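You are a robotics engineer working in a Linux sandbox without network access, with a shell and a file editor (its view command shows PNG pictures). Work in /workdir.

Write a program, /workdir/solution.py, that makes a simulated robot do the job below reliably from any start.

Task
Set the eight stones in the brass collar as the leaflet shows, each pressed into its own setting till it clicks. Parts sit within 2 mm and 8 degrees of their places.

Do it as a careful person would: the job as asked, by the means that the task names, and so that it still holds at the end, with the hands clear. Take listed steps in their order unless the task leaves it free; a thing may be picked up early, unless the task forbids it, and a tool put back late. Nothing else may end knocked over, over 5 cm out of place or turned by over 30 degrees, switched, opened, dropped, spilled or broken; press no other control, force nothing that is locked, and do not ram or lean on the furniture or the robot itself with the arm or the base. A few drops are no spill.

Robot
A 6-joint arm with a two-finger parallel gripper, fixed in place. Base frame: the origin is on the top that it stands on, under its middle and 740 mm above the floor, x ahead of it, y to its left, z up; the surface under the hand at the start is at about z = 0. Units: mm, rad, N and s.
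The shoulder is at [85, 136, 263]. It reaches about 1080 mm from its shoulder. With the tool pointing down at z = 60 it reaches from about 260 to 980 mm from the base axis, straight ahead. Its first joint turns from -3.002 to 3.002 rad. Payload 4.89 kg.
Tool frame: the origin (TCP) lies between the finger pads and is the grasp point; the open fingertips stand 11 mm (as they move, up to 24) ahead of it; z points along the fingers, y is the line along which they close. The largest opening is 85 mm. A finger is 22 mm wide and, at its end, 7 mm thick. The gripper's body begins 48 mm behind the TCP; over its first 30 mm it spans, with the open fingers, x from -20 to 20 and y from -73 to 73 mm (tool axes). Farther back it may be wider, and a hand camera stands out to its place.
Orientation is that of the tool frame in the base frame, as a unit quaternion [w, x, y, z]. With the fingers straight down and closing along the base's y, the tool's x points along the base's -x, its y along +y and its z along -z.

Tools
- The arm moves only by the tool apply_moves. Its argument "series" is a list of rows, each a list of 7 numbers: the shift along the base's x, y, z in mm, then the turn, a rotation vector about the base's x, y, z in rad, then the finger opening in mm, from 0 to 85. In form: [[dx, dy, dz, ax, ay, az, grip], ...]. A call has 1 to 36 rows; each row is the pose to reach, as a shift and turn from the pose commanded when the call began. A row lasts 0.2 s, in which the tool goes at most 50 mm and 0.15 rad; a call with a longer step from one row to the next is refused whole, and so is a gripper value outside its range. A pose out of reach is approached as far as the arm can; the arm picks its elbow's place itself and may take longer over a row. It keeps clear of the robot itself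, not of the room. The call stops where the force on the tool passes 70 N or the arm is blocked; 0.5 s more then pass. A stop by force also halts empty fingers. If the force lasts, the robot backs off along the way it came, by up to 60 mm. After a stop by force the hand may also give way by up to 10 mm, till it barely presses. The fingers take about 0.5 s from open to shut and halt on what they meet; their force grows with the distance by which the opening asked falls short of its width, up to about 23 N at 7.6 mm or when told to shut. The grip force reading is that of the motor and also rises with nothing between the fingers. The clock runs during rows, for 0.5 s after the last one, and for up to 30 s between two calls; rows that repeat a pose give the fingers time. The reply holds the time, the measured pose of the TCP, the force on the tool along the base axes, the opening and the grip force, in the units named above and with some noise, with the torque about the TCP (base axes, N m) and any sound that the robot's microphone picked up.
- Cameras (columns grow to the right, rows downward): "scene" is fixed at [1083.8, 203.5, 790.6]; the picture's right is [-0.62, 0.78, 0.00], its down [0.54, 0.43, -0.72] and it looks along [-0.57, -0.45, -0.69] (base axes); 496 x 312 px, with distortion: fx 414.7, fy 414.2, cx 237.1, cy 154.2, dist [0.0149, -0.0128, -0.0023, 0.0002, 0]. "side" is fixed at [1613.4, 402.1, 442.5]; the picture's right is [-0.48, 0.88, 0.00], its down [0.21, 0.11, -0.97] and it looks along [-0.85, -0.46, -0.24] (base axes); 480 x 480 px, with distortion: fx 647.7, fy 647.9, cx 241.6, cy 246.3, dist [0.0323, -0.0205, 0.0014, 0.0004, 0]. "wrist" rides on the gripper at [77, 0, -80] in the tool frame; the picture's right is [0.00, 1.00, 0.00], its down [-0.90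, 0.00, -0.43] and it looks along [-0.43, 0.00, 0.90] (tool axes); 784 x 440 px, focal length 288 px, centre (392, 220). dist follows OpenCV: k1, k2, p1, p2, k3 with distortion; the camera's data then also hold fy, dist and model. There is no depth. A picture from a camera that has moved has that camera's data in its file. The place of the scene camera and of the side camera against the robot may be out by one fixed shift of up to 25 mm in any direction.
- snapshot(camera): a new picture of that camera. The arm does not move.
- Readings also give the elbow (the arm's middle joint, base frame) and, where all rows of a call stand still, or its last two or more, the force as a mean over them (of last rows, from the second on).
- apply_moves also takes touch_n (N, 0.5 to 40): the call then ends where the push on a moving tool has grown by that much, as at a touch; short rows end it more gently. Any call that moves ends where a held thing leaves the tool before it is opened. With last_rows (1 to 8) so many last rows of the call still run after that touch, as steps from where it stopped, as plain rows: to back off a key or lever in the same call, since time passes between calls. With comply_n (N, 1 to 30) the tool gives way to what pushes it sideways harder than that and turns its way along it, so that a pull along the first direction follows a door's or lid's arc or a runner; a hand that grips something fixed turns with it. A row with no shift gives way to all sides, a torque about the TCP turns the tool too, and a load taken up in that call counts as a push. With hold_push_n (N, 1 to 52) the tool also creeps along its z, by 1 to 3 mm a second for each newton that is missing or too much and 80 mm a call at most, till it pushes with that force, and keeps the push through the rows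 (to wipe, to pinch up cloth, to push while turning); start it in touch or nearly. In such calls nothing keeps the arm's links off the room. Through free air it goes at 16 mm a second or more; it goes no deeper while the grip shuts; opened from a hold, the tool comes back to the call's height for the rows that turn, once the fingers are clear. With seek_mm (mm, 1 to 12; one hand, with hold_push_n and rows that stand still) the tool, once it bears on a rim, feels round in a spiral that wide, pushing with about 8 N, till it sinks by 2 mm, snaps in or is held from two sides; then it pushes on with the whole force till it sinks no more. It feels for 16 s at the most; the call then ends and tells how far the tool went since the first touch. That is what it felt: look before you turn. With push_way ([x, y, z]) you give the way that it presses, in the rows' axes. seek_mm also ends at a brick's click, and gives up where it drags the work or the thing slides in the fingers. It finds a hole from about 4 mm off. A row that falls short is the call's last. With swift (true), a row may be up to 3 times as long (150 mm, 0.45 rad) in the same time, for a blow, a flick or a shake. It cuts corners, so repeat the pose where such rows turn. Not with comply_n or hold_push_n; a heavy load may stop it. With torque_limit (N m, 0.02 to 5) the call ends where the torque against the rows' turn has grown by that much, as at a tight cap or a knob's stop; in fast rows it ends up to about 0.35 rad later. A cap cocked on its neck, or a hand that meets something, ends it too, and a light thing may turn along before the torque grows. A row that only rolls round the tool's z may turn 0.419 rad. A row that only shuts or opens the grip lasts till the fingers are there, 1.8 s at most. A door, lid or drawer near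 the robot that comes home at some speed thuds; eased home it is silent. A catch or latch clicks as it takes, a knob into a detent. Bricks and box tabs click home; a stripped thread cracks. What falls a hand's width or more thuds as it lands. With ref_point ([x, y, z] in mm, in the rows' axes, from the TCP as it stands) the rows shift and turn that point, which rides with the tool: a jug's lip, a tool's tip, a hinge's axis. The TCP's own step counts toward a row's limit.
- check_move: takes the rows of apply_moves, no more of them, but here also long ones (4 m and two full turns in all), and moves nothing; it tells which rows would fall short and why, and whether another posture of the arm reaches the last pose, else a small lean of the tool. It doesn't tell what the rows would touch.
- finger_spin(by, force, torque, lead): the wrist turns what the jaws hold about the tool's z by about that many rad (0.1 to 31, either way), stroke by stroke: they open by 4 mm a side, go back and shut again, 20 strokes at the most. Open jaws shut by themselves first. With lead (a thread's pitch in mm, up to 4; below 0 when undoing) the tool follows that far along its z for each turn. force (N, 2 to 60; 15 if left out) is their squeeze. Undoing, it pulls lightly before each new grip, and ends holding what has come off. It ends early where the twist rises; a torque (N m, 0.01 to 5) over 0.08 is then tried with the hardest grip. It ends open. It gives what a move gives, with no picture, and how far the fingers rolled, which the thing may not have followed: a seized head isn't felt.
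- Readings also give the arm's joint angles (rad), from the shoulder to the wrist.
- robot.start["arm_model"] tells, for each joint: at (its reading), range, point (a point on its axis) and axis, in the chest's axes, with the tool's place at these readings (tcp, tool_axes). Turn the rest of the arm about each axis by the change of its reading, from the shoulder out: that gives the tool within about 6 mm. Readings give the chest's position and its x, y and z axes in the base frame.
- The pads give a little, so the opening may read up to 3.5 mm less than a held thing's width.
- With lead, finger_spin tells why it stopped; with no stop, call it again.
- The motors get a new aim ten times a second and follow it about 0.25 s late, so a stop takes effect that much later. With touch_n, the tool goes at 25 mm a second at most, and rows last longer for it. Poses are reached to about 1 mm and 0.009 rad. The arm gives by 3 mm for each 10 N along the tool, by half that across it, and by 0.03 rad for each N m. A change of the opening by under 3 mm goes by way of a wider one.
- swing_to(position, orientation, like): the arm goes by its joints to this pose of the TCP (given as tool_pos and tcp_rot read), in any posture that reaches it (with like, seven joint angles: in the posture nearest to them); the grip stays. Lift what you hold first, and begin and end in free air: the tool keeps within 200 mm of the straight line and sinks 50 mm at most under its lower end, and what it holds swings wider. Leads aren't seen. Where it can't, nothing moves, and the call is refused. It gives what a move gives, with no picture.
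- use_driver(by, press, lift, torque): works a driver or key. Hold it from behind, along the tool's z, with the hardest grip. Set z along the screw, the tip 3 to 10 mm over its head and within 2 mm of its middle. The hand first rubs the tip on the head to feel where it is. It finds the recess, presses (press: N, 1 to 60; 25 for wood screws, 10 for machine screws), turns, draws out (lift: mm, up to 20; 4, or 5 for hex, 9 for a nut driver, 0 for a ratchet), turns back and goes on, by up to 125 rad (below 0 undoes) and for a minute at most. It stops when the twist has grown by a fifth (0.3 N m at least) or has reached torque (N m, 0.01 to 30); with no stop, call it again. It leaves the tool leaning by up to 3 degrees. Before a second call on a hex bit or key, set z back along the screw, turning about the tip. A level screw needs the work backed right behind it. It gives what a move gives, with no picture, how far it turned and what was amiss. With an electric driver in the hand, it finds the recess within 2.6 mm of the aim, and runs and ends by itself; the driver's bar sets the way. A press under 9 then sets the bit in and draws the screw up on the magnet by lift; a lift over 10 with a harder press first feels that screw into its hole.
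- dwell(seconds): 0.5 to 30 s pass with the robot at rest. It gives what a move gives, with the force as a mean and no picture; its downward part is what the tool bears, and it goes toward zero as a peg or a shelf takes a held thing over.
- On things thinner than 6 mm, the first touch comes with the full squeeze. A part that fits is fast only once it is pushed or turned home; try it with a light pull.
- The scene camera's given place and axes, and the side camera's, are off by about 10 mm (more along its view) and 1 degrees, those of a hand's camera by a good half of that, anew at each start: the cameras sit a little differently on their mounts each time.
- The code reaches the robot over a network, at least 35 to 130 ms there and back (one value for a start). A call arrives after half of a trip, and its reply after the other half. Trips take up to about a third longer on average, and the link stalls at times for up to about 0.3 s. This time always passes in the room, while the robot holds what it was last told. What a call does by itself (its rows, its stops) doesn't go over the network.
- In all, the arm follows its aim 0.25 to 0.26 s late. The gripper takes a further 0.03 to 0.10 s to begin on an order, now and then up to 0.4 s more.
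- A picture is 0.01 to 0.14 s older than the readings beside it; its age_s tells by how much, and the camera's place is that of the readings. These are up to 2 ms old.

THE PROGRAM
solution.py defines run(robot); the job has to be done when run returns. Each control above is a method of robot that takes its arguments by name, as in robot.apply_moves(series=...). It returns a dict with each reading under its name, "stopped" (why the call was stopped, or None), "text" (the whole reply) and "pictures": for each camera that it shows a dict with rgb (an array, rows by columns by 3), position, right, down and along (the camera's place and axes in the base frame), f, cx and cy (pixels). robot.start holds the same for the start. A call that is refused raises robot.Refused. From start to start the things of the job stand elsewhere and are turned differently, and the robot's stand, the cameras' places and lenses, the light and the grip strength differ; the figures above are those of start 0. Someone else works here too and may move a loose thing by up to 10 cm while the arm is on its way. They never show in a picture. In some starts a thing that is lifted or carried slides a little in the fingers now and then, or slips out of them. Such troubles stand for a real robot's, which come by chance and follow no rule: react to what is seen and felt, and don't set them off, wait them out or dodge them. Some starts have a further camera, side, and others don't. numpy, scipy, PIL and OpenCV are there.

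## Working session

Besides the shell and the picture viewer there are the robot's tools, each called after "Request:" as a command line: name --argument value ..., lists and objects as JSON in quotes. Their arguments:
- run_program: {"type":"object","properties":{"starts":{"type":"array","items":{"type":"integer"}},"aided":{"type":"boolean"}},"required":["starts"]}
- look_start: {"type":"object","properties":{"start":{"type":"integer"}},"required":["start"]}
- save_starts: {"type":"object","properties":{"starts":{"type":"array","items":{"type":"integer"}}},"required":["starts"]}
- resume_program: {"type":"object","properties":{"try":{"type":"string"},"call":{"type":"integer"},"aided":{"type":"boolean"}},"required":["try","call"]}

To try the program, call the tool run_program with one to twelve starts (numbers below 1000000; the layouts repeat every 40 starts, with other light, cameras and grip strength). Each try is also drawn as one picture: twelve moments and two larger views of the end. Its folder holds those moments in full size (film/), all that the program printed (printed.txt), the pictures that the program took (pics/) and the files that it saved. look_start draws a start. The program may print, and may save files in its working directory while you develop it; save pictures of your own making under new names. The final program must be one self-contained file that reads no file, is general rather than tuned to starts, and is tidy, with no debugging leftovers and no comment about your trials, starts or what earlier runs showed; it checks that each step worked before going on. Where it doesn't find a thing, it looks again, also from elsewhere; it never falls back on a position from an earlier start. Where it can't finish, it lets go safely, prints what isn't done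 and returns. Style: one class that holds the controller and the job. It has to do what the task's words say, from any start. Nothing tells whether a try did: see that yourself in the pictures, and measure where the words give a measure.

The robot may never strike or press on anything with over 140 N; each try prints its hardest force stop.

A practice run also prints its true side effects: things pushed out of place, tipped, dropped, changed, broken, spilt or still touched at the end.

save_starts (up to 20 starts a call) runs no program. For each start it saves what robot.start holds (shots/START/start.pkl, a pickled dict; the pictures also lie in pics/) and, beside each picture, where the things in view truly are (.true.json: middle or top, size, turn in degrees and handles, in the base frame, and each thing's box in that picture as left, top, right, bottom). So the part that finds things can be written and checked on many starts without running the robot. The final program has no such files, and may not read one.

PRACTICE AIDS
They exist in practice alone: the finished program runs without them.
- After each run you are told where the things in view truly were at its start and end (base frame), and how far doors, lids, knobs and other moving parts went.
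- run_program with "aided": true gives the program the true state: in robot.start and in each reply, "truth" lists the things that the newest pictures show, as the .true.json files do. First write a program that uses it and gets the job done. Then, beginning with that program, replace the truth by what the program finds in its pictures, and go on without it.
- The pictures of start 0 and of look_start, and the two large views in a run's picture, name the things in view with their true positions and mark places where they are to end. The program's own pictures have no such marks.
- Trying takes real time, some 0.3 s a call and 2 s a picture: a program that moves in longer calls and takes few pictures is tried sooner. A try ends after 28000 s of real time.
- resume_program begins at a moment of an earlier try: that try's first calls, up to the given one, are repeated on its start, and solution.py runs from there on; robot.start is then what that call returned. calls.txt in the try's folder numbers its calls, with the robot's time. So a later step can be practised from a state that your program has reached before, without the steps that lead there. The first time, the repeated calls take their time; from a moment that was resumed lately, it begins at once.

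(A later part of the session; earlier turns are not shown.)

```bash
cd /workdir && sed -n 1,400p src/c_job.py
```

```text
# ---------------------------------------------------------------------------------- the job

GRIP_HEIGHT = 4.0     # fingertips over a held stone's underside: they just clear the bezel when it is home
CARRY_Z = 38.0        # lowest point of the hand and its load on the way
ARM_Z = 45.0          # lowest point of the arm behind the hand
MARGIN = 8.0          # kept between the arm and the furniture
PUSH = 28.0           # by which a stone is pushed out of a tight place
MAP_SPAN, MAP_STEP = 60, 0.5
LEANS = (0, 0.15, -0.15, 0.3, -0.3, 0.45, -0.45, 0.6, -0.6, 0.72, -0.72, 0.84, -0.84, 0.95, 1.05)
NECK_PLACES = [(0, -35), (0, -12), (30, -25), (-30, -25)]
TRIES = 15            # for each stone

# Where along the collar to look, from how far, after how many quarter turns, with what lean and how far upward.
CALIBRATION_VIEWS = [(200, 385, 0, 0.3, 0.1), (-170, 385, 0, 0.3, 0.1), (-80, 180, 0, 0, 0.15), (80, 180, 0, 0, 0.15),
                     (0, 200, 0, 0.5, 0.15), (0, 200, 0, 0, -0.3), (0, 150, 1, 0, 0.15), (80, 180, 2, 0, 0.15),
                     (-80, 180, 2, 0, 0.15)]


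class CollarSetter:
    """Drives the arm and does the job. A step that fails raises RuntimeError and is tried again."""

    def __init__(self, robot):
        self.robot = robot
        self.bias = np.zeros(3)     # from the tool's readings to the places given with the pictures
        self.mount = np.eye(4)      # error of the hand camera's given pose
        self.clicks = 0             # stones heard to snap in, less those heard to pop out
        self.board = self.collar = self.leaflet = self.held = None
        self.leaflet_half = LEAFLET_HALF
        self.spots = []             # where loose stones were seen
        self.bad_grasps, self.nudged = [], False
        self.tries = {kind: TRIES * len(stone.places) for kind, stone in STONES.items()}
        self.settings = [SimpleNamespace(kind=kind, place=place, done=False, pressed=False)
                         for kind, stone in STONES.items() for place in stone.places]
        self.read(robot.start)
        self.aim, self.grip = self.tool.copy(), min(self.opening, 85.0)

    # ------------------------------------------------------------------------------ moving

    def listen(self, reply):
        heard = str(reply.get("heard", ""))
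        self.clicks += heard.count("snap") - heard.count("pop")
        return reply

    def read(self, reply):
        self.listen(reply)
        w, x, y, z = reply["tcp_rot"]
        self.tool = frame(reply["tool_pos"] + self.bias, Rotation.from_quat([x, y, z, w]).as_rotvec())
        self.opening = reply["opening"]
        self.force = np.array(reply.get("mean force", reply["force"]))

    def rows(self, poses):
        rows, last = [], np.zeros(3)
        for pose in poses:
            turn = turn_between(self.aim, pose)
            last = min(turn, turn - 2 * np.pi * unit(turn), key=lambda other: norm(other - last))
            rows.append([float(v) for v in (*(pose[:3, 3] - self.aim[:3, 3]), *last, self.grip)])
        return rows

    def verdict(self, poses):
        """What the robot says of a way through these poses."""
        rows = self.rows(poses)
        return self.robot.check_move(series=rows[::-1][::len(rows) // 36 + 1][::-1])["text"]

    def follow(self, poses, **options):
        """Goes through the poses. Returns whether a touch that was asked for ended the move."""
        for first in range(0, len(poses), 21):
            part = poses[first:first + 21]
            reply = self.robot.apply_moves(series=self.rows(part), **options)
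            self.read(reply)
            stop = reply["stopped"] or ""
            if "as much as was asked" in stop:
                way = unit(part[-1][:3, 3] - self.aim[:3, 3])
                self.aim = frame(way * (way @ (self.tool - self.aim)[:3, 3])) @ self.aim
                return True
            if stop or "out of reach" in reply["text"]:
                self.aim = self.tool.copy()
                raise RuntimeError(stop.split(";")[0] or "the arm fell short of its aim")
            self.aim = part[-1]
        return False

    def move(self, goal, pace=40.0, **options):
        return self.follow(path_between(self.aim, goal, pace=pace), **options)

        self.grip = float(min(opening, 85))
        self.follow([self.aim] * 3)

    def steer(self, goal, drop=0.0, gain=0.6):
        """One small step: down by drop, and sideways by a part of what the readings lack to the goal."""
        error = (goal - self.tool)[:2, 3]
        self.follow([frame((*(error * gain * (norm(error) > 0.3)), -drop)) @ self.aim])

    def settle(self, goal, within, tries=4):
        """Corrects the aim until the tool reads as being at the goal."""
        for _ in range(tries):
            error = (goal - self.tool)[:3, 3]
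            if (np.abs(error) < within).all():
                return
            self.follow([frame(0.7 * error) @ self.aim])

    def clearance(self, tool):
        """Least distance from the arm and the hand to what stands about; far below zero out of reach."""
        arm = posture(tool)
        if arm is None:
            return -1e3
        spheres = np.vstack([np.c_[apply(tool, HAND_SPHERES[:, :3]), HAND_SPHERES[:, 3]], arm[1]])
        centres = spheres[:, :3]
        distances = [centres[:, 2] - np.r_[[10] * len(HAND_SPHERES), [ARM_Z] * len(arm[1])],
                     box_distance(centres, *STAND_PLATE), box_distance(centres, *STAND_FOOT),
                     norm(centres[:, :2] - MAST, axis=1) - MAST_RADIUS]
        if self.board is not None:
            points = apply(inv(self.board), centres)
            x, y, z = apply(inv(self.leaflet), centres).T
            distances += [box_distance(points, (-BOARD_HALF[0], -BOARD_HALF[1], 0), (*BOARD_HALF, WALL_Z)),
                          np.maximum(points[:, 1] - PEGBOARD_Y, z - PEGBOARD_Z),
                          np.maximum(points[:, 1] - PACKS_Y, z - PACKS_Z),
                          np.max([np.abs(x) - self.leaflet_half, z - LEAFLET_HEIGHT,
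                                  y * np.cos(LEAFLET_LEAN) + z * np.sin(LEAFLET_LEAN)], 0)]
        return (np.min(distances, 0) - spheres[:, 3]).min()

    def lowest(self, tool):
        points = finger_hulls(self.grip)[0] * (1, 0, 1)
        if self.held:
            points = np.vstack([points, apply(self.held.pose, STONES[self.held.kind].solid)])
        return apply(tool, points)[:, 2].min()

    def lifted(self, pose, height, slant):
        """The pose drawn up, straight or along the fingers, until the hand and its load are at this height."""
        way = pose[:3, 2] / pose[2, 2] if slant else np.array([0, 0, 1])
        return frame(way * max(0, height - self.lowest(pose))) @ pose

    def route(self, goal, then=None):
        """The legs up, across and down to the goal that are clear and in reach, or None."""
        if min(self.clearance(pose) for pose in (goal, goal if then is None else then)) < MARGIN:
            return None
        pace = 30.0 if self.held else 45.0
        need = min(MARGIN, self.clearance(self.aim) - 1)
        asked = 0
        for slant, rise, arc in product((False, True), (1, 15, 60, 140, 280), (False, True)):
            start, end = (self.lifted(pose, CARRY_Z + rise, slant) for pose in (self.aim, goal))
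            across = path_between(start, end, arc, pace)
            legs = [path_between(self.aim, start, pace=pace)] * bool(start[2, 3] > self.aim[2, 3]) + [across]
            legs += [path_between(end, goal, pace=pace)] * bool(end[2, 3] > goal[2, 3])
            poses = sum(legs, [])
            if min(map(self.lowest, across)) < CARRY_Z or any(self.clearance(pose) < need for pose in poses):
                continue
            if np.abs(np.diff([posture(pose)[0] for pose in poses + [goal]], axis=0)).max() > 1:
                continue
            verdict = self.verdict(poses + ([] if then is None else [then]))
            if "fall short" not in verdict:
                return legs
            asked += 1
            if asked == 3 or "no clear posture" in verdict:
                break
        return None

    def travel(self, goal, then=None, grip=None):
        """Goes to the goal if there is a way there and on to the pose then; tells whether there is."""
        legs = self.route(goal, then)
        for leg in legs or []:
            if grip is not None and self.lowest(self.aim) >= CARRY_Z:
                self.grip = grip
            self.follow(leg)
        if legs and grip is not None and abs(self.opening - grip) > 1.5:
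            self.set_grip(grip)
        return legs is not None

    # ------------------------------------------------------------------------------ looking

    def picture(self, camera):
        return self.listen(self.robot.snapshot(camera=camera))["pictures"][camera]

    def look(self):
        self.follow([self.aim])
        view = make_view(self.picture("wrist"), self.mount, self.opening)
        self.bias = self.bias + (view.tool - self.tool)[:3, 3]
        self.aim = self.tool = view.tool
        return view

    def look_at(self, point, distance, yaw=None, lean=0.0, above=0.3):
        """Takes a picture with the point so far off and by an angle above the middle, or None."""
        yaw = yaw_of(self.aim @ TOOL_DOWN) if yaw is None else yaw
        options = product(np.arange(-5, 7) * np.pi / 6, (0, 0.25, -0.25, 0.5, -0.5), (1, 1.25))
        for turn, more, farther in sorted(options, key=lambda o: abs(o[0]) + 5 * abs(o[1]) + 6 * o[2]):
            tool = tool_pose((0, 0, 0), yaw + turn, lean + more)
            camera = tool @ CAMERA @ self.mount
            eye = point - camera[:3, :3] @ (0, -np.sin(above), np.cos(above)) * distance * farther
            tool[:3, 3] = eye - camera[:3, 3]
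            if (self.lowest(tool) > CARRY_Z and box_distance(np.linspace(point, eye, 20), *STAND_PLATE).min() > 10
                    and self.travel(tool, grip=85.0)):
                return self.look()
        return None

    def fixed_views(self):
        return [make_view(self.picture(name)) for name in ("scene", "side") if name in self.robot.start["pictures"]]

    def assume_board(self, board):
        """Until the leaflet is measured, all the room behind the board counts as taken."""
        self.board, self.collar = board, raised(board, SEAT_Z)
        self.leaflet, self.leaflet_half = board @ frame((0, -115, 0)), 380.0

    def find_board(self):
        """Finds the board roughly, from other places if need be, and returns a view of it from above."""
        yaws = np.radians(np.arange(0, 360, 6))
        views = [make_view(picture) for picture in self.robot.start["pictures"].values()]
        for bearing in (0.0, -0.7, 0.7, -1.4, 1.4, None):
            guesses = sorted((match_board(view, (0, 0), 800, yaws, 5) for view in views), key=lambda g: -g[0])
            for score, guess in guesses:
                if score < 0.42:
                    break
                self.assume_board(guess)
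                view = self.look_at(apply(guess, (0, 40, SEAT_Z)), 330, yaw_of(guess) - np.pi / 2, 0.2, 0.25)
                score, board = match_board(view, guess[:2, 3], 100, yaws, 3) if view else (0, None)
                if score > 0.45:
                    self.assume_board(board)
                    return view
            self.board = None
            if bearing is not None:
                self.move(raised(self.aim, max(0, PEGBOARD_Z + 50 - self.aim[2, 3])))
                self.travel(tool_pose(apply(spun(bearing), (480, 0, PEGBOARD_Z + 50)), bearing, 0.3), grip=85.0)
                views = [self.look()] + self.fixed_views()
        raise RuntimeError("the collar's board is not in sight")

    def calibrate(self, first):
        """Fits the hand camera's mount and the collar's pose to views from several sides, and returns these."""
        views, found, x, guess = [], [], np.zeros(10), self.collar

        def collar(x):
            return guess @ level(*x[6:])

        def residual(x):
            return np.concatenate([misfit(view, apply(collar(x), points), edges, normals, view.given @ frame(x[:3], x[3:6]))
                                   for view, (points, edges, normals) in zip(views, found)])

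        sigma = np.r_[[8] * 3, [0.012] * 3, 30, 30, 0.3, 0.2]
        for step in [None] + CALIBRATION_VIEWS:
            view = first
            if step:
                aside, distance, quarters, lean, above = step
                view = self.look_at(apply(self.collar, (aside, 40, 0)), distance,
                                    yaw_of(self.collar) + (quarters - 1) * np.pi / 2, lean, above)
            if view is None:
                continue
            score, board = match_board(view, self.collar[:2, 3], 30, yaw_of(self.collar) + np.arange(-4, 5) * 0.025, 2)
            if score < 0.35:
                continue
            seen = self.fit_collar(view, raised(board, SEAT_Z), (5, 5, 15, 0.05), (8, 5, 3))
            views.append(view)
            found.append(collar_edges(view, seen, 2, view.hand))
            x = robust_fit(residual, x, sigma, 10)
            self.mount, self.collar = frame(x[:3], x[3:6]), collar(x)
        for view in views:
            view.camera = view.given @ self.mount
        found[:] = [collar_edges(view, self.collar, 2, view.hand) for view in views]
        if len(views) < 6:
            raise RuntimeError("the collar was seen from too few sides")
        x = robust_fit(residual, x, sigma)
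        if np.median(np.abs(residual(x))) > 0.5:
            raise RuntimeError("the views of the collar disagree")
        self.mount, self.collar = frame(x[:3], x[3:6]), collar(x)
        self.assume_board(raised(self.collar, -SEAT_Z))
        return views

    def seat(self, setting):
        return self.collar @ frame((*setting.place, 0))

    def set_solids(self):
        return [apply(self.seat(setting), STONES[setting.kind].solid) for setting in self.settings if setting.done]

    def fit_collar(self, view, collar, sigma, reaches, solids=()):
        hidden = view.hand | cover(view, [*self.set_solids(), *solids], 3)
        x = np.zeros(4)
        for reach in reaches:
            points, edges, normals = collar_edges(view, collar @ level(*x), reach, hidden)
            x = robust_fit(lambda x: misfit(view, apply(collar @ level(*x), points), edges, normals), x, sigma)
        return collar @ level(*x)

    def track_collar(self, view, solids=()):
        """The collar lies loose on its board and shifts a little when it is touched."""
        self.collar = self.fit_collar(view, self.collar, (1.5, 1.5, 0.01, 0.015), (5, 3, 2), solids)

    def patches(self, view, kind):
        """Loose stones of a kind that a view seems to show."""
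        hidden = view.hand | cover(view, [apply(self.leaflet, leaflet_card(self.leaflet_half)), *self.set_solids()], 3)
        found = []
        for place, trust in colour_patches(view, kind, hidden):
            x, y, _ = apply(inv(self.board), place)
            near = view.tool is None or norm(place - view.camera[:3, 3]) < 700
            if abs(x) < 650 and PACKS_Y < y < 450 and near:
                found.append(SimpleNamespace(kind=kind, place=place, trust=trust))
        return found

    def note(self, kind, place, trust=1.0):
        self.forget(kind, place, 25)
        self.spots.append(SimpleNamespace(kind=kind, place=place, trust=trust))

    def note_stones(self, view, kinds=STONES):
        for kind in kinds:
            for patch in sorted(self.patches(view, kind), key=lambda patch: patch.trust):
                self.note(kind, patch.place, patch.trust)

    def forget(self, kind, place, radius):
        self.spots = [spot for spot in self.spots if spot.kind != kind or norm((spot.place - place)[:2]) > radius]

    def survey(self, places, distance):
        """Looks down on these places of the board's frame and returns the views."""
        yaw = yaw_of(self.board) - np.pi / 2
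        places = sorted((apply(self.board, (x, y, 0)) for x, y in places), key=lambda p: norm(p - self.aim[:3, 3]))
        views = (self.look_at(place, distance, yaw, 0.3, 0.1) for place in places)
        return [view for view in views if view]

    def find_leaflet_and_stones(self, views):
        for places in ([], [(0, -40)], [(-120, -60), (120, -60)]):
            views += self.survey(places, 400)
            contrast, leaflet = match_leaflet(views, self.board)
            if contrast > 0.25:
                self.leaflet, self.leaflet_half = leaflet, LEAFLET_HALF + 5
                break
        for view in views:
            self.note_stones(view)

    def look_aslant(self, place, top_view, lean=0.0):
        """A further view of a stone, from a side on which nothing stands before it."""
        floor = self.heights(place[None, :2])[0]
        wedge = np.vstack([ellipse(r, r)[18:31] for r in (11, 14, 17, 21, 25)])
        now, rims = yaw_of(self.aim @ TOOL_DOWN), rim_mask(top_view) & ~stone_mask(top_view)

        def hindrance(turn):
            points = apply(level(*place[:2], TRAY_RIM_Z, now + turn), wedge)
            height = np.maximum(self.heights(points), TRAY_RIM_Z * carve([top_view], [rims], [top_view.hand], points))
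            return np.maximum(height - floor, 0).mean() + 0.2 * abs(turn)

        turn = min(np.arange(-5, 7) * np.pi / 6, key=hindrance)
        return self.look_at(place + (0, 0, floor), 185, now + turn, lean, -0.3)

    def measure(self, kind, place, top_view):
        """Measures a stone that a view from above shows at this place. None if it cannot be seen from the side."""
        views = [top_view, self.look_aslant(place, top_view)]
        if views[1] is None:
            return None
        poses = stone_poses(kind, views, place)
        floors = self.floors(top_view, apply(poses[-1], STONES[kind].solid))
        pose = likeliest_pose(kind, views, poses, floors)
        if len(poses) > 1 or tilt_of(pose) > 0.2:
            low = self.look_aslant(np.r_[apply(pose, (0, 0, GIRDLE_Z))[:2], STONE_HEIGHT / 2], top_view, -0.35)
            pose = likeliest_pose(kind, views + [low] * bool(low), poses, floors)
        pose, quality = refit_stone(kind, views, pose, floors)
        return SimpleNamespace(kind=kind, pose=pose, quality=quality, views=views, floors=floors)

    def inspect(self, kind, place):
        """Looks closely where a stone was seen, and follows it if it has been moved. None if there is none."""
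        yaw = None
        for _ in range(4):
            view = self.look_at(place, 165, yaw)
            self.forget(kind, place, 30)
            patches = [patch for patch in self.patches(view, kind) if norm(patch.place - place) < 170] if view else []
            if not patches:
                break
            patch = max(patches, key=lambda patch: min(patch.trust, 0.4) - 1e-3 * norm(patch.place - place))
            centred, place = norm(patch.place - place) < 25, patch.place
            if centred and (stone := self.measure(kind, place, view)):
                if stone.quality > (0.4 if patch.trust > 0.55 else 0.55) - 0.15 * (yaw is not None):
                    self.note(kind, place)
                    return stone
                if patch.trust < 0.4:
                    break
                yaw = yaw_of(self.aim @ TOOL_DOWN) + 1
        return None

    def locate(self, kind):
        """Finds a loose stone of this kind: where one was seen, else by looking over the whole table."""
        rough = [(-170, 20), (200, 20)]
        close = list(product((-330, -110, 110, 330), (-110, 150)))
        for search in (list, lambda: self.survey(rough, 400), self.fixed_views, lambda: self.survey(close, 260)):
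            for view in search():
                self.note_stones(view, [kind])
            for _ in range(6):
                spots = [spot for spot in self.spots if spot.kind == kind]
                if not spots:
                    break
                best = max(spots, key=lambda spot: min(spot.trust, 0.4) - 1e-4 * norm(spot.place - self.aim[:3, 3]))
                if stone := self.inspect(kind, best.place):
                    return stone
        self.tries[kind] -= TRIES // 2
        raise RuntimeError(f"no loose {kind} stone is in sight")

    # ------------------------------------------------------------------------------ planning

    def heights(self, places):
        """Height of the board, the collar and the stones in it at these places."""
        points = apply(inv(self.collar), places[..., :2])
        height = look_up(BOARD, BOARD_STEP, points)[..., 0]
        for setting in self.settings:
            if setting.done:
                outline = STONES[setting.kind].outline
                sides = unit(np.roll(outline, -1, 0) - outline)[:, ::-1] * (1, -1)
                inside = ((points[..., :2] - setting.place) @ sides.T <= (outline * sides).sum(1) + 0.5).all(-1)
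                height = np.where(inside, SEAT_Z + STONE_HEIGHT, height)
        return height
```

```bash
cd /workdir && sed -n 400,780p src/c_job.py
```

```text
    def floors(self, view, solid):
        """The heights on which a stone that is seen from above could lie."""
        heights = np.unique(self.heights(grid(6, 2) + solid[:, :2].mean(0)))
        heights[heights == 0] = TRAY_Z * on_tray(view, solid)
        return np.r_[heights, [SEAT_Z] * np.isclose(heights, BEZEL_Z).any().item()]

    def clutter(self, places, stone):
        """Height of what stands round a loose stone: the leaflet, and the rims and stones that its views show."""
        solid = apply(stone.pose, STONES[stone.kind].solid)
        floor = solid[:, 2].min()
        board = apply(self.board, list(product(*[(-half, half) for half in BOARD_HALF], (0, WALL_Z))))
        own = [view.hand | cover(view, [solid], 3) for view in stone.views]
        rims = carve(stone.views, map(rim_mask, stone.views),
                     [hidden | cover(view, [board], 2) for view, hidden in zip(stone.views, own)],
                     apply(frame((0, 0, TRAY_RIM_Z - 1)), places))
        others = carve(stone.views, map(stone_mask, stone.views), own, apply(frame((0, 0, floor + 6)), places))
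        x, y, _ = np.moveaxis(apply(inv(self.leaflet), places), 2, 0)
        card = (np.abs(x) < self.leaflet_half) * (4 - y) / np.tan(LEAFLET_LEAN)
        return np.max([card, tidy_mask(rims, 0, 2) * TRAY_RIM_Z, floor + tidy_mask(others, 0, 4) * STONE_HEIGHT], 0)

    def ground(self, centre, stone=None):
        """Height maps round a place, each grown sideways by a margin."""
        places = grid(MAP_SPAN, MAP_STEP) + centre[:2]
        height = np.maximum(self.heights(places), self.clutter(places, stone) if stone else 0).astype(np.float32)
        maps = {margin: cv2.dilate(height, disc(margin / MAP_STEP)) for margin in (0.5, 1.5, 3.0)}
        return SimpleNamespace(centre=centre[:2], maps=maps)

    @staticmethod
    def room(ground, points, dip=0.0):
        """The widest margin by which these points of the fingers clear the ground; 0 if they do not."""
        return max([margin for margin, heights in ground.maps.items()
                    if (points[:, 2] + dip > look_up(heights, MAP_STEP, points[:, :2] - ground.centre)).all()], default=0)

    def free_settings(self, kind):
        return [(setting, self.ground(self.seat(setting)[:3, 3])) for setting in self.settings
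                if setting.kind == kind and not setting.done]

    def placings(self, kind, held, width, settings):
        """Ways to bring a stone so held into a free setting, as (cost, setting, turn, opening), best first."""
        stone, ways = STONES[kind], []
        for (setting, ground), k in product(settings, range(stone.symmetry)):
            turn = spun(2 * np.pi * k / stone.symmetry)
            tool = self.seat(setting) @ turn @ inv(held)
            if self.clearance(tool) < MARGIN or abs(posture(tool)[0][5]) > 2.9:
                continue
            for gap in (5.0, 3.0, 1.8):
                margin = self.room(ground, apply(tool, finger_points(width, width + 2 * gap)), 1.5)
                if margin:
                    inward = unit(apply(self.collar, (0, 20, 0)) - self.seat(setting)[:3, 3]) @ tool[:3, 0]
                    ways.append((1 - inward + (5 - gap) + (3 - margin), setting, turn, width + 2 * gap))
                    break
        return sorted(ways, key=lambda way: way[0])

    def fit_fingers(self, ground, tool, width, shift):
        """The best of the small changes to a grasp that make room for the fingers."""
        options = []
        for along, higher in product((0, 3.5, -3.5, 7, -7), (0, 1.7, 2.5)):
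            if abs(shift + along) > 9:
                continue
            moved = tool @ frame((shift + along, 0, -higher))
            failed = sum(gap_between(moved, bad) < 12 and norm(turn_between(moved, bad)) < 0.35 for bad in self.bad_grasps)
            for gap in (4, 2.5, 1.5):
                margin = self.room(ground, apply(moved, finger_points(width, width + 2 * gap)))
                cost = (0.5 * abs(along) + 4 * higher + 1.2 * (4 - gap) + 1.5 * (3 - margin)
                        + 6 * (margin < 1) + 30 * (margin == 0) + 10 * failed)
                options.append(SimpleNamespace(tool=moved, opening=width + 2 * gap, cost=cost, cramped=margin == 0))
                if cost == 0:
                    return options[-1]
        return min(options, key=lambda option: option.cost)

    def grasps(self, stone):
        """Ways to grip a stone. With one that is ready it can go straight into a setting."""
        model, options = STONES[stone.kind], []
        ground, settings = self.ground(stone.pose[:3, 3], stone), self.free_settings(stone.kind)
        bottom = underside(stone.kind, stone.pose)
        for grip in model.grips:
            girdle = stone.pose @ grip.pose
            if abs(girdle[2, 1]) > 0.25:
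                continue
            plumb = np.arctan2(-girdle[2, 0], -girdle[2, 2])
            height = girdle[2, 3] - bottom
            depth = np.clip(height - GRIP_HEIGHT, 0.5, 2.8)
            back = frame((0, 0, depth - tip_ahead(grip.width)))
            ready = grip.square and tilt_of(stone.pose) < 0.02
            ways = self.placings(stone.kind, inv(grip.pose @ back), grip.width, settings) if ready else []
            for lean in LEANS:
                tool = girdle @ frame(turn=(0, plumb + lean, 0)) @ back
                if self.clearance(tool) < MARGIN - 8:
                    continue
                # Leaning fingers take the stone near their lower corner, so that this stays off the floor.
                corner = (height - 1.6 - depth * np.cos(lean)) / max(abs(np.sin(lean)), 0.01)
                grasp = self.fit_fingers(ground, tool, grip.width, np.sign(lean) * np.clip(11 - corner, 0, 8.5))
                grasp.grip, grasp.ready = grip, bool(ways) and lean == 0
                askew = (plumb + lean + np.pi) % (2 * np.pi) - np.pi
                grasp.cost += ((ways[0][0] if grasp.ready else 12) + 2 * (not grip.square) + 10 * grip.skew
                               + 6 * abs(lean) + 15 * max(askew - 0.85, -0.6 - askew, 0) + 20 * abs(girdle[2, 1])
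                               + 0.8 * grip.depth * (abs(plumb) > 2.5) + 0.5 * norm(turn_between(self.aim, tool)))
                if self.clearance(grasp.tool) >= MARGIN:
                    options.append(grasp)
        return options

    def pushes(self, stone):
        """Ways to push a stone toward free floor, as (cost, the tool's pose behind it, direction)."""
        solid, floor = apply(stone.pose, STONES[stone.kind].solid), underside(stone.kind, stone.pose)
        middle, options = np.r_[solid[:, :2].mean(0), floor], []
        ground = self.ground(middle, stone)
        free = cv2.distanceTransform((ground.maps[0.5] < floor + 1.5).astype(np.uint8), cv2.DIST_L2, 5) * MAP_STEP
        for bearing, quarters, lean, height in product(np.arange(24) * np.pi / 12, range(4), LEANS, (3.5, 7.5)):
            way = apply(spun(bearing), (1, 0, 0))
            if norm(middle) < 380 and way @ unit(middle) < 0:
                continue
            tool = tool_pose((0, 0, 0), bearing + quarters * np.pi / 2, lean)
            fingers = apply(tool, finger_points(0, 0))
            tips = fingers[fingers[:, 2] < fingers[:, 2].min() + STONE_HEIGHT - height]
            behind = ((solid - middle) @ way).min() - ((tips - tips.mean(0)) @ way).max() - 2.5
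            tool[:3, 3] = middle + behind * way - (*tips.mean(0)[:2], tips[:, 2].min() - height)
            if (self.room(ground, fingers + tool[:3, 3])
                    and min(self.clearance(tool), self.clearance(frame(PUSH * way) @ tool)) >= MARGIN):
                ahead = look_up(free, MAP_STEP, np.outer((0.2, 0.6, 1), PUSH * way)).clip(0, 35).sum()
                homeward = way @ unit(self.board[:3, 3] - middle)
                options.append((height + 10 * abs(lean) + 3 * (quarters % 2 == 0) - ahead - 8 * homeward, tool, way))
        return options

    # ------------------------------------------------------------------------------ handling

    def approach(self, stone):
        """Brings the open fingers over a stone and measures it from there. Returns the grasp, if there is one."""
        def below(grasp):
            return gap_between(grasp.tool, self.aim) < 9 and norm(turn_between(self.aim, grasp.tool)) < 0.15

        for loyalty in (0, 5, 15, 100):
            for grasp in sorted(self.grasps(stone), key=lambda grasp: grasp.cost - loyalty * below(grasp))[:150]:
                if loyalty and below(grasp) and "fall short" not in self.verdict([raised(grasp.tool, 13), grasp.tool]):
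                    return grasp
                if self.travel(raised(grasp.tool, 24), grasp.tool, grasp.opening + 6):
                    break
            else:
                break
            stone.views.append(self.look())
            stone.pose, quality = refit_stone(stone.kind, stone.views, stone.pose, stone.floors)
            if quality < 0.2:
                self.note_stones(stone.views[-1], [stone.kind])
                raise RuntimeError(f"the {stone.kind} stone is no longer where it was")
        return None

    def squeeze(self, width, narrowest):
        """Grips gently first, since fingers that slip would wedge themselves up over a stone. Tells if they hold."""
        def holding():
            return narrowest - 2 < self.opening < width + 3 and self.force[2] < 8

        self.set_grip(width - 3.5)
        while holding() and self.opening < self.grip + 2.5:
            self.set_grip(self.grip - 3.5)
        if holding():
            self.set_grip(max(self.opening - 12, 0))
        return holding()

    def pick(self, stone, grasp):
        self.bad_grasps.append(grasp.tool)
        self.grip = grasp.opening
        over = raised(grasp.tool, 13)
        self.move(over)
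        self.settle(over, (0.6, 0.6, 1.5))
        self.move(raised(self.aim, grasp.tool[2, 3] - self.tool[2, 3] + 0.5), pace=4, touch_n=4)
        if self.tool[2, 3] > grasp.tool[2, 3] + 2.5:
            raise RuntimeError(f"the fingers met something beside the {stone.kind} stone")
        self.settle(grasp.tool, (1.2, 1.2, 0.45))
        if not self.squeeze(grasp.grip.width, min(grip.width for grip in STONES[stone.kind].grips)):
            raise RuntimeError(f"the grip on the {stone.kind} stone failed")
        pose = inv(grasp.tool) @ stone.pose
        pose[[0, 2], 3] = (inv(self.tool) @ stone.pose)[[0, 2], 3]
        self.held = SimpleNamespace(kind=stone.kind, pose=pose, width=grasp.grip.width)
        self.forget(stone.kind, stone.pose[:3, 3], 20)
        self.move(raised(self.aim, 12), pace=6)
        self.bad_grasps = []

    def nudge(self, stone):
        """Pushes a stone that cannot be gripped into the open, with the shut fingertips."""
        for _, tool, way in sorted(self.pushes(stone), key=lambda push: push[0])[:150]:
            if self.travel(raised(tool, 18), tool, 0.0):
                break
        else:
            raise RuntimeError(f"the {stone.kind} stone is out of reach")
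        self.settle(raised(tool, 18), (0.8, 0.8, 1.5))
        self.move(raised(self.aim, tool[2, 3] - self.tool[2, 3]), pace=4, touch_n=4)
        self.move(frame(PUSH * way) @ self.aim, pace=4, touch_n=4)
        self.note(stone.kind, stone.pose[:3, 3] + 0.8 * PUSH * way)
        self.move(frame((0, 0, 18) - 3 * way) @ self.aim, pace=6)

    def let_go(self, opening):
        """Opens the fingers and lifts them off the stone."""
        held, self.held = self.held, None
        self.note(held.kind, apply(self.tool @ held.pose, (0, 0, STONE_HEIGHT / 2)))
        self.set_grip(opening)
        self.move(raised(self.aim, 16), pace=6)

    def layings(self, lean, holds):
        """Poses in which the leaning tool lays its stone on the neck form; first those that allow one of the holds."""
        held, options = self.held, []
        for (x, y), turn in product(NECK_PLACES, np.arange(-11, 13) * np.pi / 12):
            place = apply(self.board, (x, y, NECK_Z))
            tool = tool_pose((0, 0, 0), yaw_of(self.aim @ TOOL_DOWN) + turn, lean)
            middle = apply(tool @ held.pose, (0, 0, STONE_HEIGHT / 2))
            tool[:3, 3] = place - (*middle[:2], self.lowest(tool))
            lying = level(*place, yaw_of(tool @ held.pose))
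            awkward = not any(self.clearance(lying @ hold) > MARGIN + 5 for hold in holds)
            taken = any(norm((spot.place - place)[:2]) < 35 for spot in self.spots)
            options.append((20 * taken + 10 * awkward + abs(turn - 0.5) + np.hypot(x, y - NECK_PLACES[0][1]) / 20, tool))
        return [tool for _, tool in sorted(options, key=lambda option: option[0])]

    def put_aside(self):
        """Lays the held stone on the neck form to be gripped afresh: upright if the arm can, else on its side."""
        held, settings = self.held, self.free_settings(self.held.kind)
        holds = [(grip.pose @ frame((0, 0, GIRDLE_Z - GRIP_HEIGHT - tip_ahead(grip.width))), grip.width)
                 for grip in STONES[held.kind].grips if grip.square]
        holds = [hold for hold, width in holds if self.placings(held.kind, inv(hold), width, settings)]
        rests = np.arctan2(held.pose[0, 2], -held.pose[2, 2]) - np.arange(-2, 3) * np.pi / 2
        for lean in sorted([*LEANS, *rests.clip(min(LEANS), max(LEANS))],
                           key=lambda lean: (np.abs(lean - rests) + (0.5, 0.3, 0, 0.3, 0.5)).min()):
            for tool in self.layings(lean, holds if abs(lean - rests[2]) < 0.8 else []):
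                if self.travel(raised(tool, 10), raised(tool, -3)):
                    self.move(raised(self.aim, -13), pace=2.5, touch_n=3)
                    return self.let_go(max(self.opening, held.width) + 12)
        raise RuntimeError("there is no way to the neck form")

    def check_hold(self, view):
        """Measures the held stone again; tells whether it still sits in the fingers as it was gripped."""
        held, sigma = self.held, (2, 1, 0.01, 1e-3, 1e-3, 0.05)
        pose, quality = fit_stone(held.kind, [view], view.tool @ held.pose, sigma, (6, 3, 2), view.tool)
        pose = inv(view.tool) @ pose
        moved = norm((pose - held.pose)[:3, 3])
        held.pose = pose
        return quality > 0.35 and moved < 1.5

    def insert(self):
        """Lowers the held stone into a setting and lets go. Returns the setting, or None if it still holds it."""
        held = self.held
        for _, setting, turn, opening in self.placings(held.kind, held.pose, held.width, self.free_settings(held.kind)):
            home = self.seat(setting) @ turn @ inv(held.pose)
            if self.travel(raised(home, 9), home):
                break
        else:
            return None
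        for _ in range(2):
            view = self.look()
            if not self.check_hold(view):
                return None
            self.track_collar(view, [apply(view.tool @ held.pose, STONES[held.kind].solid)])
            home = self.seat(setting) @ turn @ inv(held.pose)
            self.move(raised(home, 6.5))
            self.settle(raised(home, 6.5), (0.5, 0.5, 1.5), 2)
            clicks = self.clicks
            while self.clicks <= clicks and self.force[2] < 4.5 and self.aim[2, 3] > home[2, 3] - 4:
                self.steer(home, 1.0, 0.5 * (self.tool[2, 3] > home[2, 3] + 2))
            setting.done = self.clicks > clicks
            if setting.done or self.tool[2, 3] < home[2, 3] + 2.2:
                self.let_go(opening)
                return setting
            self.move(raised(self.aim, home[2, 3] + 9 - self.aim[2, 3]), pace=4)
        return None

    def press(self, setting):
        """Presses on a stone with the shut fingers. It is set if it clicks, or has clicked and is still down."""
        top = apply(self.seat(setting), (0, 0, STONE_HEIGHT + tip_ahead(0)))
        yaw = yaw_of(self.aim @ TOOL_DOWN)
        for tool in (tool_pose(top, yaw + turn) for turn in (0, 0.8, -0.8, 1.6, -1.6, np.pi)):
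            if self.travel(raised(tool, 12), tool, 0.0):
                break
        else:
            raise RuntimeError(f"there is no way to press on the {setting.kind} stone")
        clicks = self.clicks
        self.move(raised(tool, 3), pace=4, touch_n=4)
        while self.clicks <= clicks and self.force[2] < 9 and self.aim[2, 3] > tool[2, 3] - 6:
            self.steer(tool, 1.0, 0.5 * (self.force[2] < 1.5))
        setting.done = self.clicks > clicks or (setting.done and abs(self.tool[2, 3] - tool[2, 3]) < 1.2)
        setting.pressed = not setting.done
        self.move(raised(self.aim, 14), pace=5)
        if not setting.done:
            self.note(setting.kind, self.seat(setting)[:3, 3])

    def count_set(self):
        return sum(setting.done for setting in self.settings)

    def press_popped(self, last):
        """Presses the set stones, from the last one outward, until each pop has been made good by a click."""
        for setting in sorted(self.settings, key=lambda setting: norm(np.subtract(setting.place, last.place))):
            if setting.done and self.clicks < self.count_set():
                self.press(setting)
        self.clicks = self.count_set()

    def set_stone(self, kind):
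        """One try at bringing a stone of this kind a step nearer to being set."""
        stone = self.locate(kind)
        setting = next((setting for setting in self.settings if setting.kind == kind and not setting.done
                        and gap_between(stone.pose, self.seat(setting)) < 2.5 and tilt_of(stone.pose) < 0.35), None)
        if setting is None or setting.pressed:
            grasp = self.approach(stone)
            stuck = grasp is None or grasp.cramped or len(self.bad_grasps) % 3 == 2
            self.nudged = grasp is None or (stuck and setting is None and not self.nudged)
            if self.nudged:
                return self.nudge(stone)
            self.pick(stone, grasp)
            setting = self.insert() if grasp.ready else None
            if setting is None:
                return self.put_aside()
        else:
            setting.done = self.clicks > self.count_set()
        if not setting.done:
            self.press(setting)
        if not setting.done:
            raise RuntimeError(f"the {kind} stone did not click")
        self.forget(kind, self.seat(setting)[:3, 3], 20)
        self.press_popped(setting)

    def check_collar(self):
        """Looks over the collar, and presses any stone that may not be in place."""
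        view = self.look_at(apply(self.collar, (0, 30, 0)), 260, above=0.2)
        for setting in self.settings:
            core = apply(self.seat(setting), STONES[setting.kind].solid * (0.8, 0.8, 0.3) + (0, 0, 8))
            shown = view and (sample(colour_cue(view, setting.kind), project(view, core)[None]) > 0).mean() > 0.4
            if setting.done and not shown:
                self.press(setting)
        self.press_popped(self.settings[-1])

    def recover(self):
        """After a step has failed: no stone in the fingers, and the fingers off whatever they touch."""
        if self.held and self.opening < self.grip + 4:
            self.note(self.held.kind, self.tool[:3, 3] * (1, 1, 0))
            self.held = None
        if not self.held and self.grip < self.opening - 5:
            self.set_grip(self.opening + 5)
        straight, slanted = (self.lifted(self.aim, CARRY_Z + 2, slant) for slant in (False, True))
        self.move(max(straight, slanted, key=lambda pose: min(self.clearance(pose), 0)), pace=10)
        if self.held:
            self.put_aside()

    def attempt(self, step, *arguments):
        """Runs a step; if it fails, says so and gets the hand free. Tells whether it worked."""
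        try:
            step(*arguments)
            return True
        except (RuntimeError, self.robot.Refused) as trouble:
            print(f"Trouble: {trouble}")
        for _ in range(3):
            try:
                self.recover()
                break
            except (RuntimeError, self.robot.Refused) as trouble:
                print(f"Trouble while getting the hand free: {trouble}")
        return False

    def prepare(self):
        views = self.calibrate(self.find_board())
        self.find_leaflet_and_stones([view for view in views if view.camera[2, 3] > 280])

    def withdraw(self):
        self.move(raised(self.aim, max(0, 130 - self.aim[2, 3])))

    def missing(self):
        return [setting.kind for setting in self.settings if not setting.done]

    def run(self):
        if any(self.attempt(self.prepare) for _ in range(3)):
            while kind := next((kind for kind in self.missing() if self.tries[kind] > 0), None):
                self.tries[kind] -= 1
                if self.attempt(self.set_stone, kind) and not self.missing():
                    self.attempt(self.check_collar)
        self.attempt(self.withdraw)
        print(f"Not set: {', '.join(self.missing())}" if self.missing() else "All eight stones are set.")


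def run(robot):
    CollarSetter(robot).run()
```

```bash
cd /workdir && cat src/b_vision.py
```

```text
# ---------------------------------------------------------------------------------- pictures

# Tints as lines in the plane of (log red / green, log blue / green), in a light that gives the table WOOD.
WOOD, TINT_STEP = np.array([0.17, -0.38]), 0.01
STONE_TINTS = {
    "turquoise": [(-0.65, -0.03), (-1.2, -0.03)],
    "amber": [(0.45, -0.68), (0.52, -1.1), (0.6, -2)],
    "coral": [(0.85, -0.12), (1.4, -0.3)],
    "lapis": [(-0.13, 0.52), (-0.4, 0.85)],
    "jade": [(-0.38, -0.45), (-0.7, -0.7)],
}
OTHER_TINTS = {
    "grey and wood": [(-0.25, 0.12), (0, 0), (0.15, -0.38), (0.25, -0.55)],
    "brass": [(0.12, -0.6), (0.24, -1), (0.33, -2)],
    "dark wood": [(0.1, -0.08), (0.38, -0.28), (0.5, -0.42)],
}
VIEW_SLIP = 0.6                         # pixels by which a view may disagree with the others
FREE_STONE = (4, 4, 4, 0.2, 0.2, 0.5)   # shifts and turns by which a guess at a stone's pose may be out


def cue_tables():
    """For each kind of stone, by how much a tint is nearer to its own than to any other."""
    far = {}
    for name, line in {**STONE_TINTS, **OTHER_TINTS}.items():
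        corners = np.rint((np.array(line) + 2) / TINT_STEP).astype(np.int32)
        plane = cv2.polylines(np.ones(grid(2, TINT_STEP).shape[:2], np.uint8), [corners], False, 0)
        far[name] = cv2.distanceTransform(plane, cv2.DIST_L2, cv2.DIST_MASK_PRECISE) * TINT_STEP
    return {kind: np.min([far[other] for other in far if other != kind], 0) - far[kind] for kind in STONES}


CUES = cue_tables()


def make_view(picture, mount=None, opening=None):
    """A pinhole view. With a mount, the error of the hand camera's given pose, it is a view from the hand."""
    rgb = np.ascontiguousarray(picture["rgb"])
    lens = np.array([[picture["f"], 0, picture["cx"]], [0, picture.get("fy", picture["f"]), picture["cy"]], [0, 0, 1]])
    if np.any(picture.get("dist", 0)):
        rgb = cv2.undistort(rgb, lens, np.array(picture["dist"], float))
    axes = np.array([picture["right"], picture["down"], picture["along"]], float).T
    given = frame(picture["position"], Rotation.from_matrix(axes).as_rotvec())
    rgb = rgb.astype(np.float32)
    logs = np.log(cv2.GaussianBlur(rgb, (0, 0), 0.7) + 8)
    tint, light = logs[..., ::2] - logs[..., 1:2], np.log(rgb[..., 0] + rgb[..., 1] + 30)
    wood = (np.abs(tint - WOOD) < (0.25, 0.2)).all(2) & (light > np.median(light))
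    if wood.mean() > 0.05:
        tint += WOOD - np.median(tint[wood], axis=0)
    view = SimpleNamespace(rgb=rgb, lens=lens, given=given, camera=given, tool=None, tint=tint, light=light,
                           cues={}, hand=np.zeros(light.shape, bool))
    if mount is not None:
        view.tool, view.camera = given @ inv(CAMERA), given @ mount
        view.hand = cover(view, [apply(view.tool, part) for part in finger_hulls(opening)], 2)
    return view


def project(view, points, camera=None):
    seen = apply(inv(view.camera if camera is None else camera), points)
    return seen[..., :2] / np.maximum(seen[..., 2:], 1) * np.diag(view.lens)[:2] + view.lens[:2, 2]


def onto_plane(view, pixel, z):
    ray = view.camera[:3, :3] @ inv(view.lens) @ np.r_[pixel, 1]
    return view.camera[:3, 3] + ray * (z - view.camera[2, 3]) / min(ray[2], -1e-3)


def cover(view, solids, grow=0):
    """The pixels that these convex solids hide."""
    mask = np.zeros(view.rgb.shape[:2], np.uint8)
    for solid in solids:
        pixels = np.rint(project(view, solid).clip(-2e4, 2e4)).astype(np.int32)
        cv2.fillConvexPoly(mask, cv2.convexHull(pixels), 1)
    return cv2.dilate(mask, disc(grow)) > 0


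def sample(image, pixels, kind=cv2.INTER_LINEAR):
    pixels = pixels.astype(np.float32)
    return cv2.remap(image, pixels[..., 0], pixels[..., 1], kind, borderMode=cv2.BORDER_REPLICATE)


def in_sight(hidden, pixels):
    index = np.rint(pixels).astype(int)
    inner = index.clip(3, np.array(hidden.shape[::-1]) - 4)
    return (index == inner).all(-1) & ~hidden[inner[..., 1], inner[..., 0]]


def tidy_mask(mask, gaps, specks):
    mask = cv2.morphologyEx(mask.astype(np.uint8), cv2.MORPH_CLOSE, disc(gaps))
    return cv2.morphologyEx(mask, cv2.MORPH_OPEN, disc(specks)) > 0


def colour_cue(view, kind):
    """Above zero where a pixel's tint is nearer to that of this kind than to any other, or it glares amid such."""
    if kind not in view.cues:
        cue = sample(CUES[kind], (view.tint + 2) / TINT_STEP)
        mask = tidy_mask(cue > 0.03, 0, 1).astype(np.uint8)
        for contour in cv2.findContours(mask, cv2.RETR_EXTERNAL, cv2.CHAIN_APPROX_SIMPLE)[0]:
            cv2.fillConvexPoly(mask, cv2.convexHull(contour), 1)
        view.cues[kind] = np.where(mask & (view.rgb.min(2) > 130), np.maximum(cue, 0.2), cue)
    return view.cues[kind]


def rim_mask(view):
    """Pixels that have the dark reddish brown of a tray's rim, which no shadow has."""
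    redness = (view.tint - WOOD) @ (1, 0.6)
    return tidy_mask((redness > 0.11) & (view.light < np.percentile(view.light, 80) - 0.3), 2, 2)


def stone_mask(view):
    return tidy_mask(np.max([colour_cue(view, kind) for kind in STONES], 0) > 0.03, 3, 4)


def carve(views, masks, hidden, points):
    """Which points lie within the mask in every view that shows them, and are shown by one at least."""
    seen = free = False
    for view, mask, hides in zip(views, masks, hidden):
        pixels = project(view, points)
        seen, free = seen | in_sight(hides, pixels), free | in_sight(hides | mask, pixels)
    return seen & ~free


def find_edges(view, pixels, normals, cue, reach):
    """Along each normal, where the cue falls most steeply, refined on the picture itself, and how steeply."""
    offsets = np.arange(-reach - 2, reach + 2.1, 0.25)
    lines = pixels[:, None] + normals[:, None] * offsets[:, None]

    def peak(score):
        best = score[:, 1:-1].argmax(1) + 1
        a, b, c = (score[np.arange(len(best)), best + k] for k in (-1, 0, 1))
        return offsets[best] + 0.25 * np.clip(0.5 * (a - c) / np.minimum(a - 2 * b + c, -1e-9), -1, 1), b

    fall = -4 * ndimage.gaussian_filter1d(sample(cue, lines, cv2.INTER_CUBIC), 3, axis=1, order=1)
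    rough, strength = peak(fall * (np.abs(offsets) <= reach))
    linear = sample(view.rgb, lines, cv2.INTER_CUBIC).clip(0) ** 1.8
    change = norm(ndimage.gaussian_filter1d(linear, 2, axis=1, order=1), axis=2)
    near = offsets - rough[:, None]
    fine, _ = peak(change * np.exp(-near ** 2 / 8) * (np.abs(near) < 2))
    return pixels + normals * fine[:, None], strength * (np.abs(rough) < reach - 0.2)


def misfit(view, points, edges, normals, camera=None):
    return ((project(view, points, camera) - edges) * normals).sum(1)


def silhouette(view, solid):
    """Weights on the solid's corners that give points along its outline in a view, and outward normals."""
    pixels = project(view, solid)
    ring = cv2.convexHull(pixels.astype(np.float32), returnPoints=False)[:, 0]
    ring = np.r_[ring, ring[0]]
    sides = np.diff(pixels[ring], axis=0)
    length = np.r_[0, np.cumsum(norm(sides, axis=1))]
    side, part = np.divmod(np.interp(np.linspace(0, length[-1], 90, endpoint=False), length, range(len(ring))), 1)
    side, corners = side.astype(int), np.eye(len(solid))
    weights = corners[ring[side]] * (1 - part[:, None]) + corners[ring[side + 1]] * part[:, None]
    return weights, unit(sides[side])[:, ::-1] * (1, -1)


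def fit_stone(kind, views, pose, sigma, reaches=(5, 2.5, 2), axes=np.eye(4)):
    """Fits a stone to its outlines; sigma bounds its shift and turn along the given axes.

    Returns its pose and, for the worst view, the share of its visible outline that lies on an edge.
    """
    solid = STONES[kind].solid
    pivot = axes.copy()
    pivot[:3, 3] = apply(pose, (0, 0, STONE_HEIGHT / 2))
    local = inv(pivot) @ pose

    def placed(x):
        return pivot @ frame(x[:3], x[3:6]) @ local

    def residuals(x):
        pose = placed(x)
        return [misfit(view, apply(pose, points), edges + slip, normals)
                for (view, points, edges, normals), slip in zip(found, x[6:].reshape(-1, 2))]

    x, sigma = np.zeros(6 + 2 * len(views)), np.r_[sigma, [VIEW_SLIP] * 2 * len(views)]
    for reach in reaches:
        found, visible = [], []
        for view, slip in zip(views, x[6:].reshape(-1, 2)):
            weights, normals = silhouette(view, apply(placed(x), solid))
            points = weights @ solid
            pixels = project(view, apply(placed(x), points)) - slip
            edges, strength = find_edges(view, pixels, normals, colour_cue(view, kind), reach)
            free = in_sight(view.hand, pixels)
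            use = free & (strength > 0.03)
            found.append((view, points[use], edges[use], normals[use]))
            visible.append(max(free.sum(), 25))
        x = robust_fit(lambda x: np.concatenate(residuals(x)), x, sigma)
    return placed(x), min((np.abs(r) < 0.7).sum() / count for r, count in zip(residuals(x), visible))


def refit_stone(kind, views, pose, floors):
    """Refines a stone's pose and its quality. Unless a tilt fits clearly better it lies flat, on a floor near by."""
    pose, quality = fit_stone(kind, views, pose, (3, 3, 4, 0.15, 0.15, 0.2), (6, 3, 2))
    if tilt_of(pose) < 0.3:
        x, y, z = apply(pose, (0, 0, GIRDLE_Z)) - (0, 0, GIRDLE_Z)
        floor = floors[np.abs(floors - z).argmin()]
        z, play = (floor, 0.02) if abs(floor - z) < 2.5 else (z, 3)
        flat, flat_quality = fit_stone(kind, views, level(x, y, z, yaw_of(pose)), (3, 3, play, 1e-3, 1e-3, 0.2), (3, 2))
        if tilt_of(pose) < 0.08 or flat_quality > quality - 0.12:
            return flat, max(flat_quality, quality)
    return pose, quality


def stone_poses(kind, views, place):
    """Fits a stone that the first of two views shows toward this place: upright and, in doubt, also tumbled."""
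    eye = views[0].camera[:3, 3]
    ray = eye + np.outer((np.arange(-2, 52) - eye[2]) / (place[2] - eye[2]), place - eye)
    blob = cv2.GaussianBlur((colour_cue(views[1], kind) > 0).astype(np.float32), (0, 0), 10)
    middle = sample(blob, project(views[1], ray[7:-7])[None]).argmax() + 7
    poses = []
    for rests, rises in ((STONES[kind].upright, (0, 7, -7)), (STONES[kind].tumbled, (0,))):
        fits = [fit_stone(kind, views, frame(ray[middle + rise]) @ rest, FREE_STONE, (7, 4, 2))
                for rise, rest in product(rises, rests)]
        pose, quality = max(fits, key=lambda fit: fit[1])
        poses.append(pose)
        if quality > 0.75:
            break
    return poses


def underside_edge(kind, view, pose):
    """By how much the light falls, within two pixels, from the flat underside of a face-down stone to its side."""
    rim, side = (project(view, apply(pose @ frame((0, 0, z)), STONES[kind].outline)) for z in (0.3, 5))
    normals = unit(np.roll(rim, -1, 0) - np.roll(rim, 1, 0))[:, ::-1] * (1, -1)
    normals *= np.sign(((rim - rim.mean(0)) * normals).sum(1))[:, None]
    near = (normals * unit(side - rim)).sum(1) > 0.6
    if not near.any():
        return 0.0
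    light = sample(view.light, rim[near, None] + normals[near, None] * np.arange(-3.5, 4.1, 0.5)[:, None])
    return np.median(light[:, :-4] - light[:, 4:], 0).max()


def likeliest_pose(kind, views, poses, floors):
    """Face down, a stone has much the same outlines as face up, but they lie higher and a dome's edge is sharper."""
    def likelihood(guess):
        guess, _ = fit_stone(kind, views, guess, FREE_STONE, (4, 3, 2))
        quality = np.mean([fit_stone(kind, [view], guess, [0.02] * 6, (2,))[1] for view in views])
        afloat, tilt = np.abs(underside(kind, guess) - 0.3 - floors).min(), tilt_of(guess)
        doubt = 0.08 * (0.4 < tilt < 2.7) + np.clip(0.1 * (afloat - 1), 0, 0.25)
        if tilt > 2.7 and STONES[kind].domed:
            doubt += np.clip(0.36 - np.mean([underside_edge(kind, view, guess) for view in views[1:]]), -0.15, 0.15)
        return quality - doubt, guess

    fits = [likelihood(pose @ turn) for pose in poses for turn in (np.eye(4), TURNED_OVER)]
    return max(fits, key=lambda fit: fit[0])[1]


def on_tray(view, solid):
    """Whether the floor round a solid has a tray's grey rather than the table's wood."""
    ring = cover(view, [solid], 10) & ~cover(view, [solid], 3) & ~view.hand & ~rim_mask(view)
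    return (view.tint[ring, 1] > WOOD[1] / 2).sum() > ring.sum() / 2


def collar_edges(view, collar, reach, hidden):
    """Points of the collar's outline, where they are seen, and the outline's normals there."""
    pixels = project(view, apply(collar, OUTLINE))
    along = project(view, apply(collar, OUTLINE + 0.1 * OUTLINE_NORMALS[:, ::-1] * (-1, 1))) - pixels
    normals = unit(along)[:, ::-1] * (-1, 1)
    edges, strength = find_edges(view, pixels, normals, view.light, reach)
    use = in_sight(hidden, pixels) & (strength > 0.08)
    return OUTLINE[use], edges[use], normals[use]


def match_board(view, centre, span, yaws, step):
    """The likeliest pose of the board within a square of the table, and its score from 0 to 1."""
    def detail(image):
        return cv2.GaussianBlur(image, (0, 0), 0.8) - cv2.GaussianBlur(image, (0, 0), 30 / step)

    spots = grid(span + 150, step) + centre
    pixels = project(view, apply(frame((0, 0, SEAT_Z)), spots))
    seen = in_sight(view.hand, pixels)
    top = sample(np.dstack([view.light, -2.5 * view.tint[..., 1]]), pixels)
    top[~seen] = np.median(top[seen], axis=0) if seen.any() else 0
    top = detail(top)
    square = grid(150, step)
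    half = len(square) // 2
    usable = cv2.blur(seen.astype(np.float32), (half, half))[half:, half:] > 0.6
    best = 0.0, np.eye(4)
    for yaw in yaws:
        template = np.ascontiguousarray(look_up(BOARD, BOARD_STEP, apply(spun(-yaw), square))[..., 1:])
        score = cv2.matchTemplate(top, detail(template), cv2.TM_CCOEFF_NORMED)
        score *= usable[:len(score), :len(score)]
        row, column = np.unravel_index(score.argmax(), score.shape)
        if score[row, column] > best[0]:
            best = score[row, column], level(*(spots[row, column] - square[0, 0]), 0, yaw)
    return best


def leaflet_card(half=LEAFLET_HALF):
    """Corners of the leaflet's card; its frame lies in the middle of its foot and it faces +y."""
    return np.array([(x, -z * np.tan(LEAFLET_LEAN), z) for x in (-half, half) for z in (0, LEAFLET_HEIGHT)])


def match_leaflet(views, board):
    """The pose at which the card's foot and sides best part white paper from wood, and that contrast."""
    slope = np.array([0, -np.tan(LEAFLET_LEAN), 1])
    foot = np.outer(np.linspace(-195, 195, 20), (1, 0, 0))
    sides = np.array([(x, 0, 0) + z * slope for x in (-LEAFLET_HALF, LEAFLET_HALF) for z in (12, 25, 40, 60, 80)])
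    inward = np.sign(sides[:, :1]) * (-8, 0, 0)
    pairs = np.array([np.vstack([foot + 9 * slope, sides + inward]), np.vstack([foot + (0, 8, 0), sides - inward])])
    papers = [cv2.GaussianBlur(np.exp(-(norm(view.tint - (0.04, -0.1), axis=2) / 0.2) ** 2)
                               * (view.light > np.percentile(view.light, 60) - 0.45), (0, 0), 1) for view in views]
    shifts = np.array(list(product(np.arange(-200, 201, 8.0), np.arange(-330, -109, 4.0), [0])))
    best = 0.0, None
    for yaw in np.radians(np.arange(-24, 25, 1.5)):
        points = apply(board, apply(spun(yaw), pairs)[:, None] + shifts[:, None])
        total, count = 0, 0
        for view, paper in zip(views, papers):
            pixels = project(view, points)
            seen = in_sight(view.hand, pixels).all(0)
            total = total + seen * (sample(paper, pixels[0]) - sample(paper, pixels[1]))
            count = count + seen
        score = (total / np.maximum(count, 1)).mean(1)
        if score.max() > best[0]:
            best = score.max(), board @ level(*shifts[score.argmax()], yaw)
    return best


def colour_patches(view, kind, hidden):
    """Patches that have the tint and about the size of such a stone, as (place, trust)."""
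    cue = colour_cue(view, kind)
    mask = cv2.morphologyEx(((cue > 0) & ~hidden).astype(np.uint8), cv2.MORPH_OPEN, np.ones((2, 2), np.uint8))
    mask = cv2.morphologyEx(mask, cv2.MORPH_CLOSE, disc(2))
    count, labels, stats, centres = cv2.connectedComponentsWithStats(mask)
    patches = []
    for k in np.flatnonzero(stats[1:count, cv2.CC_STAT_AREA] >= 12) + 1:
        place = onto_plane(view, centres[k], STONE_HEIGHT / 2 + 1)
        shape = cover(view, [STONES[kind].solid + place - (0, 0, STONE_HEIGHT / 2)])
        patch = labels == k
        overlap = (patch & shape).sum() / (patch | shape).sum()
        if overlap > 0.25:
            patches.append((place, min(cue[patch].mean(), 0.2) * 5 * overlap))
    return patches
```

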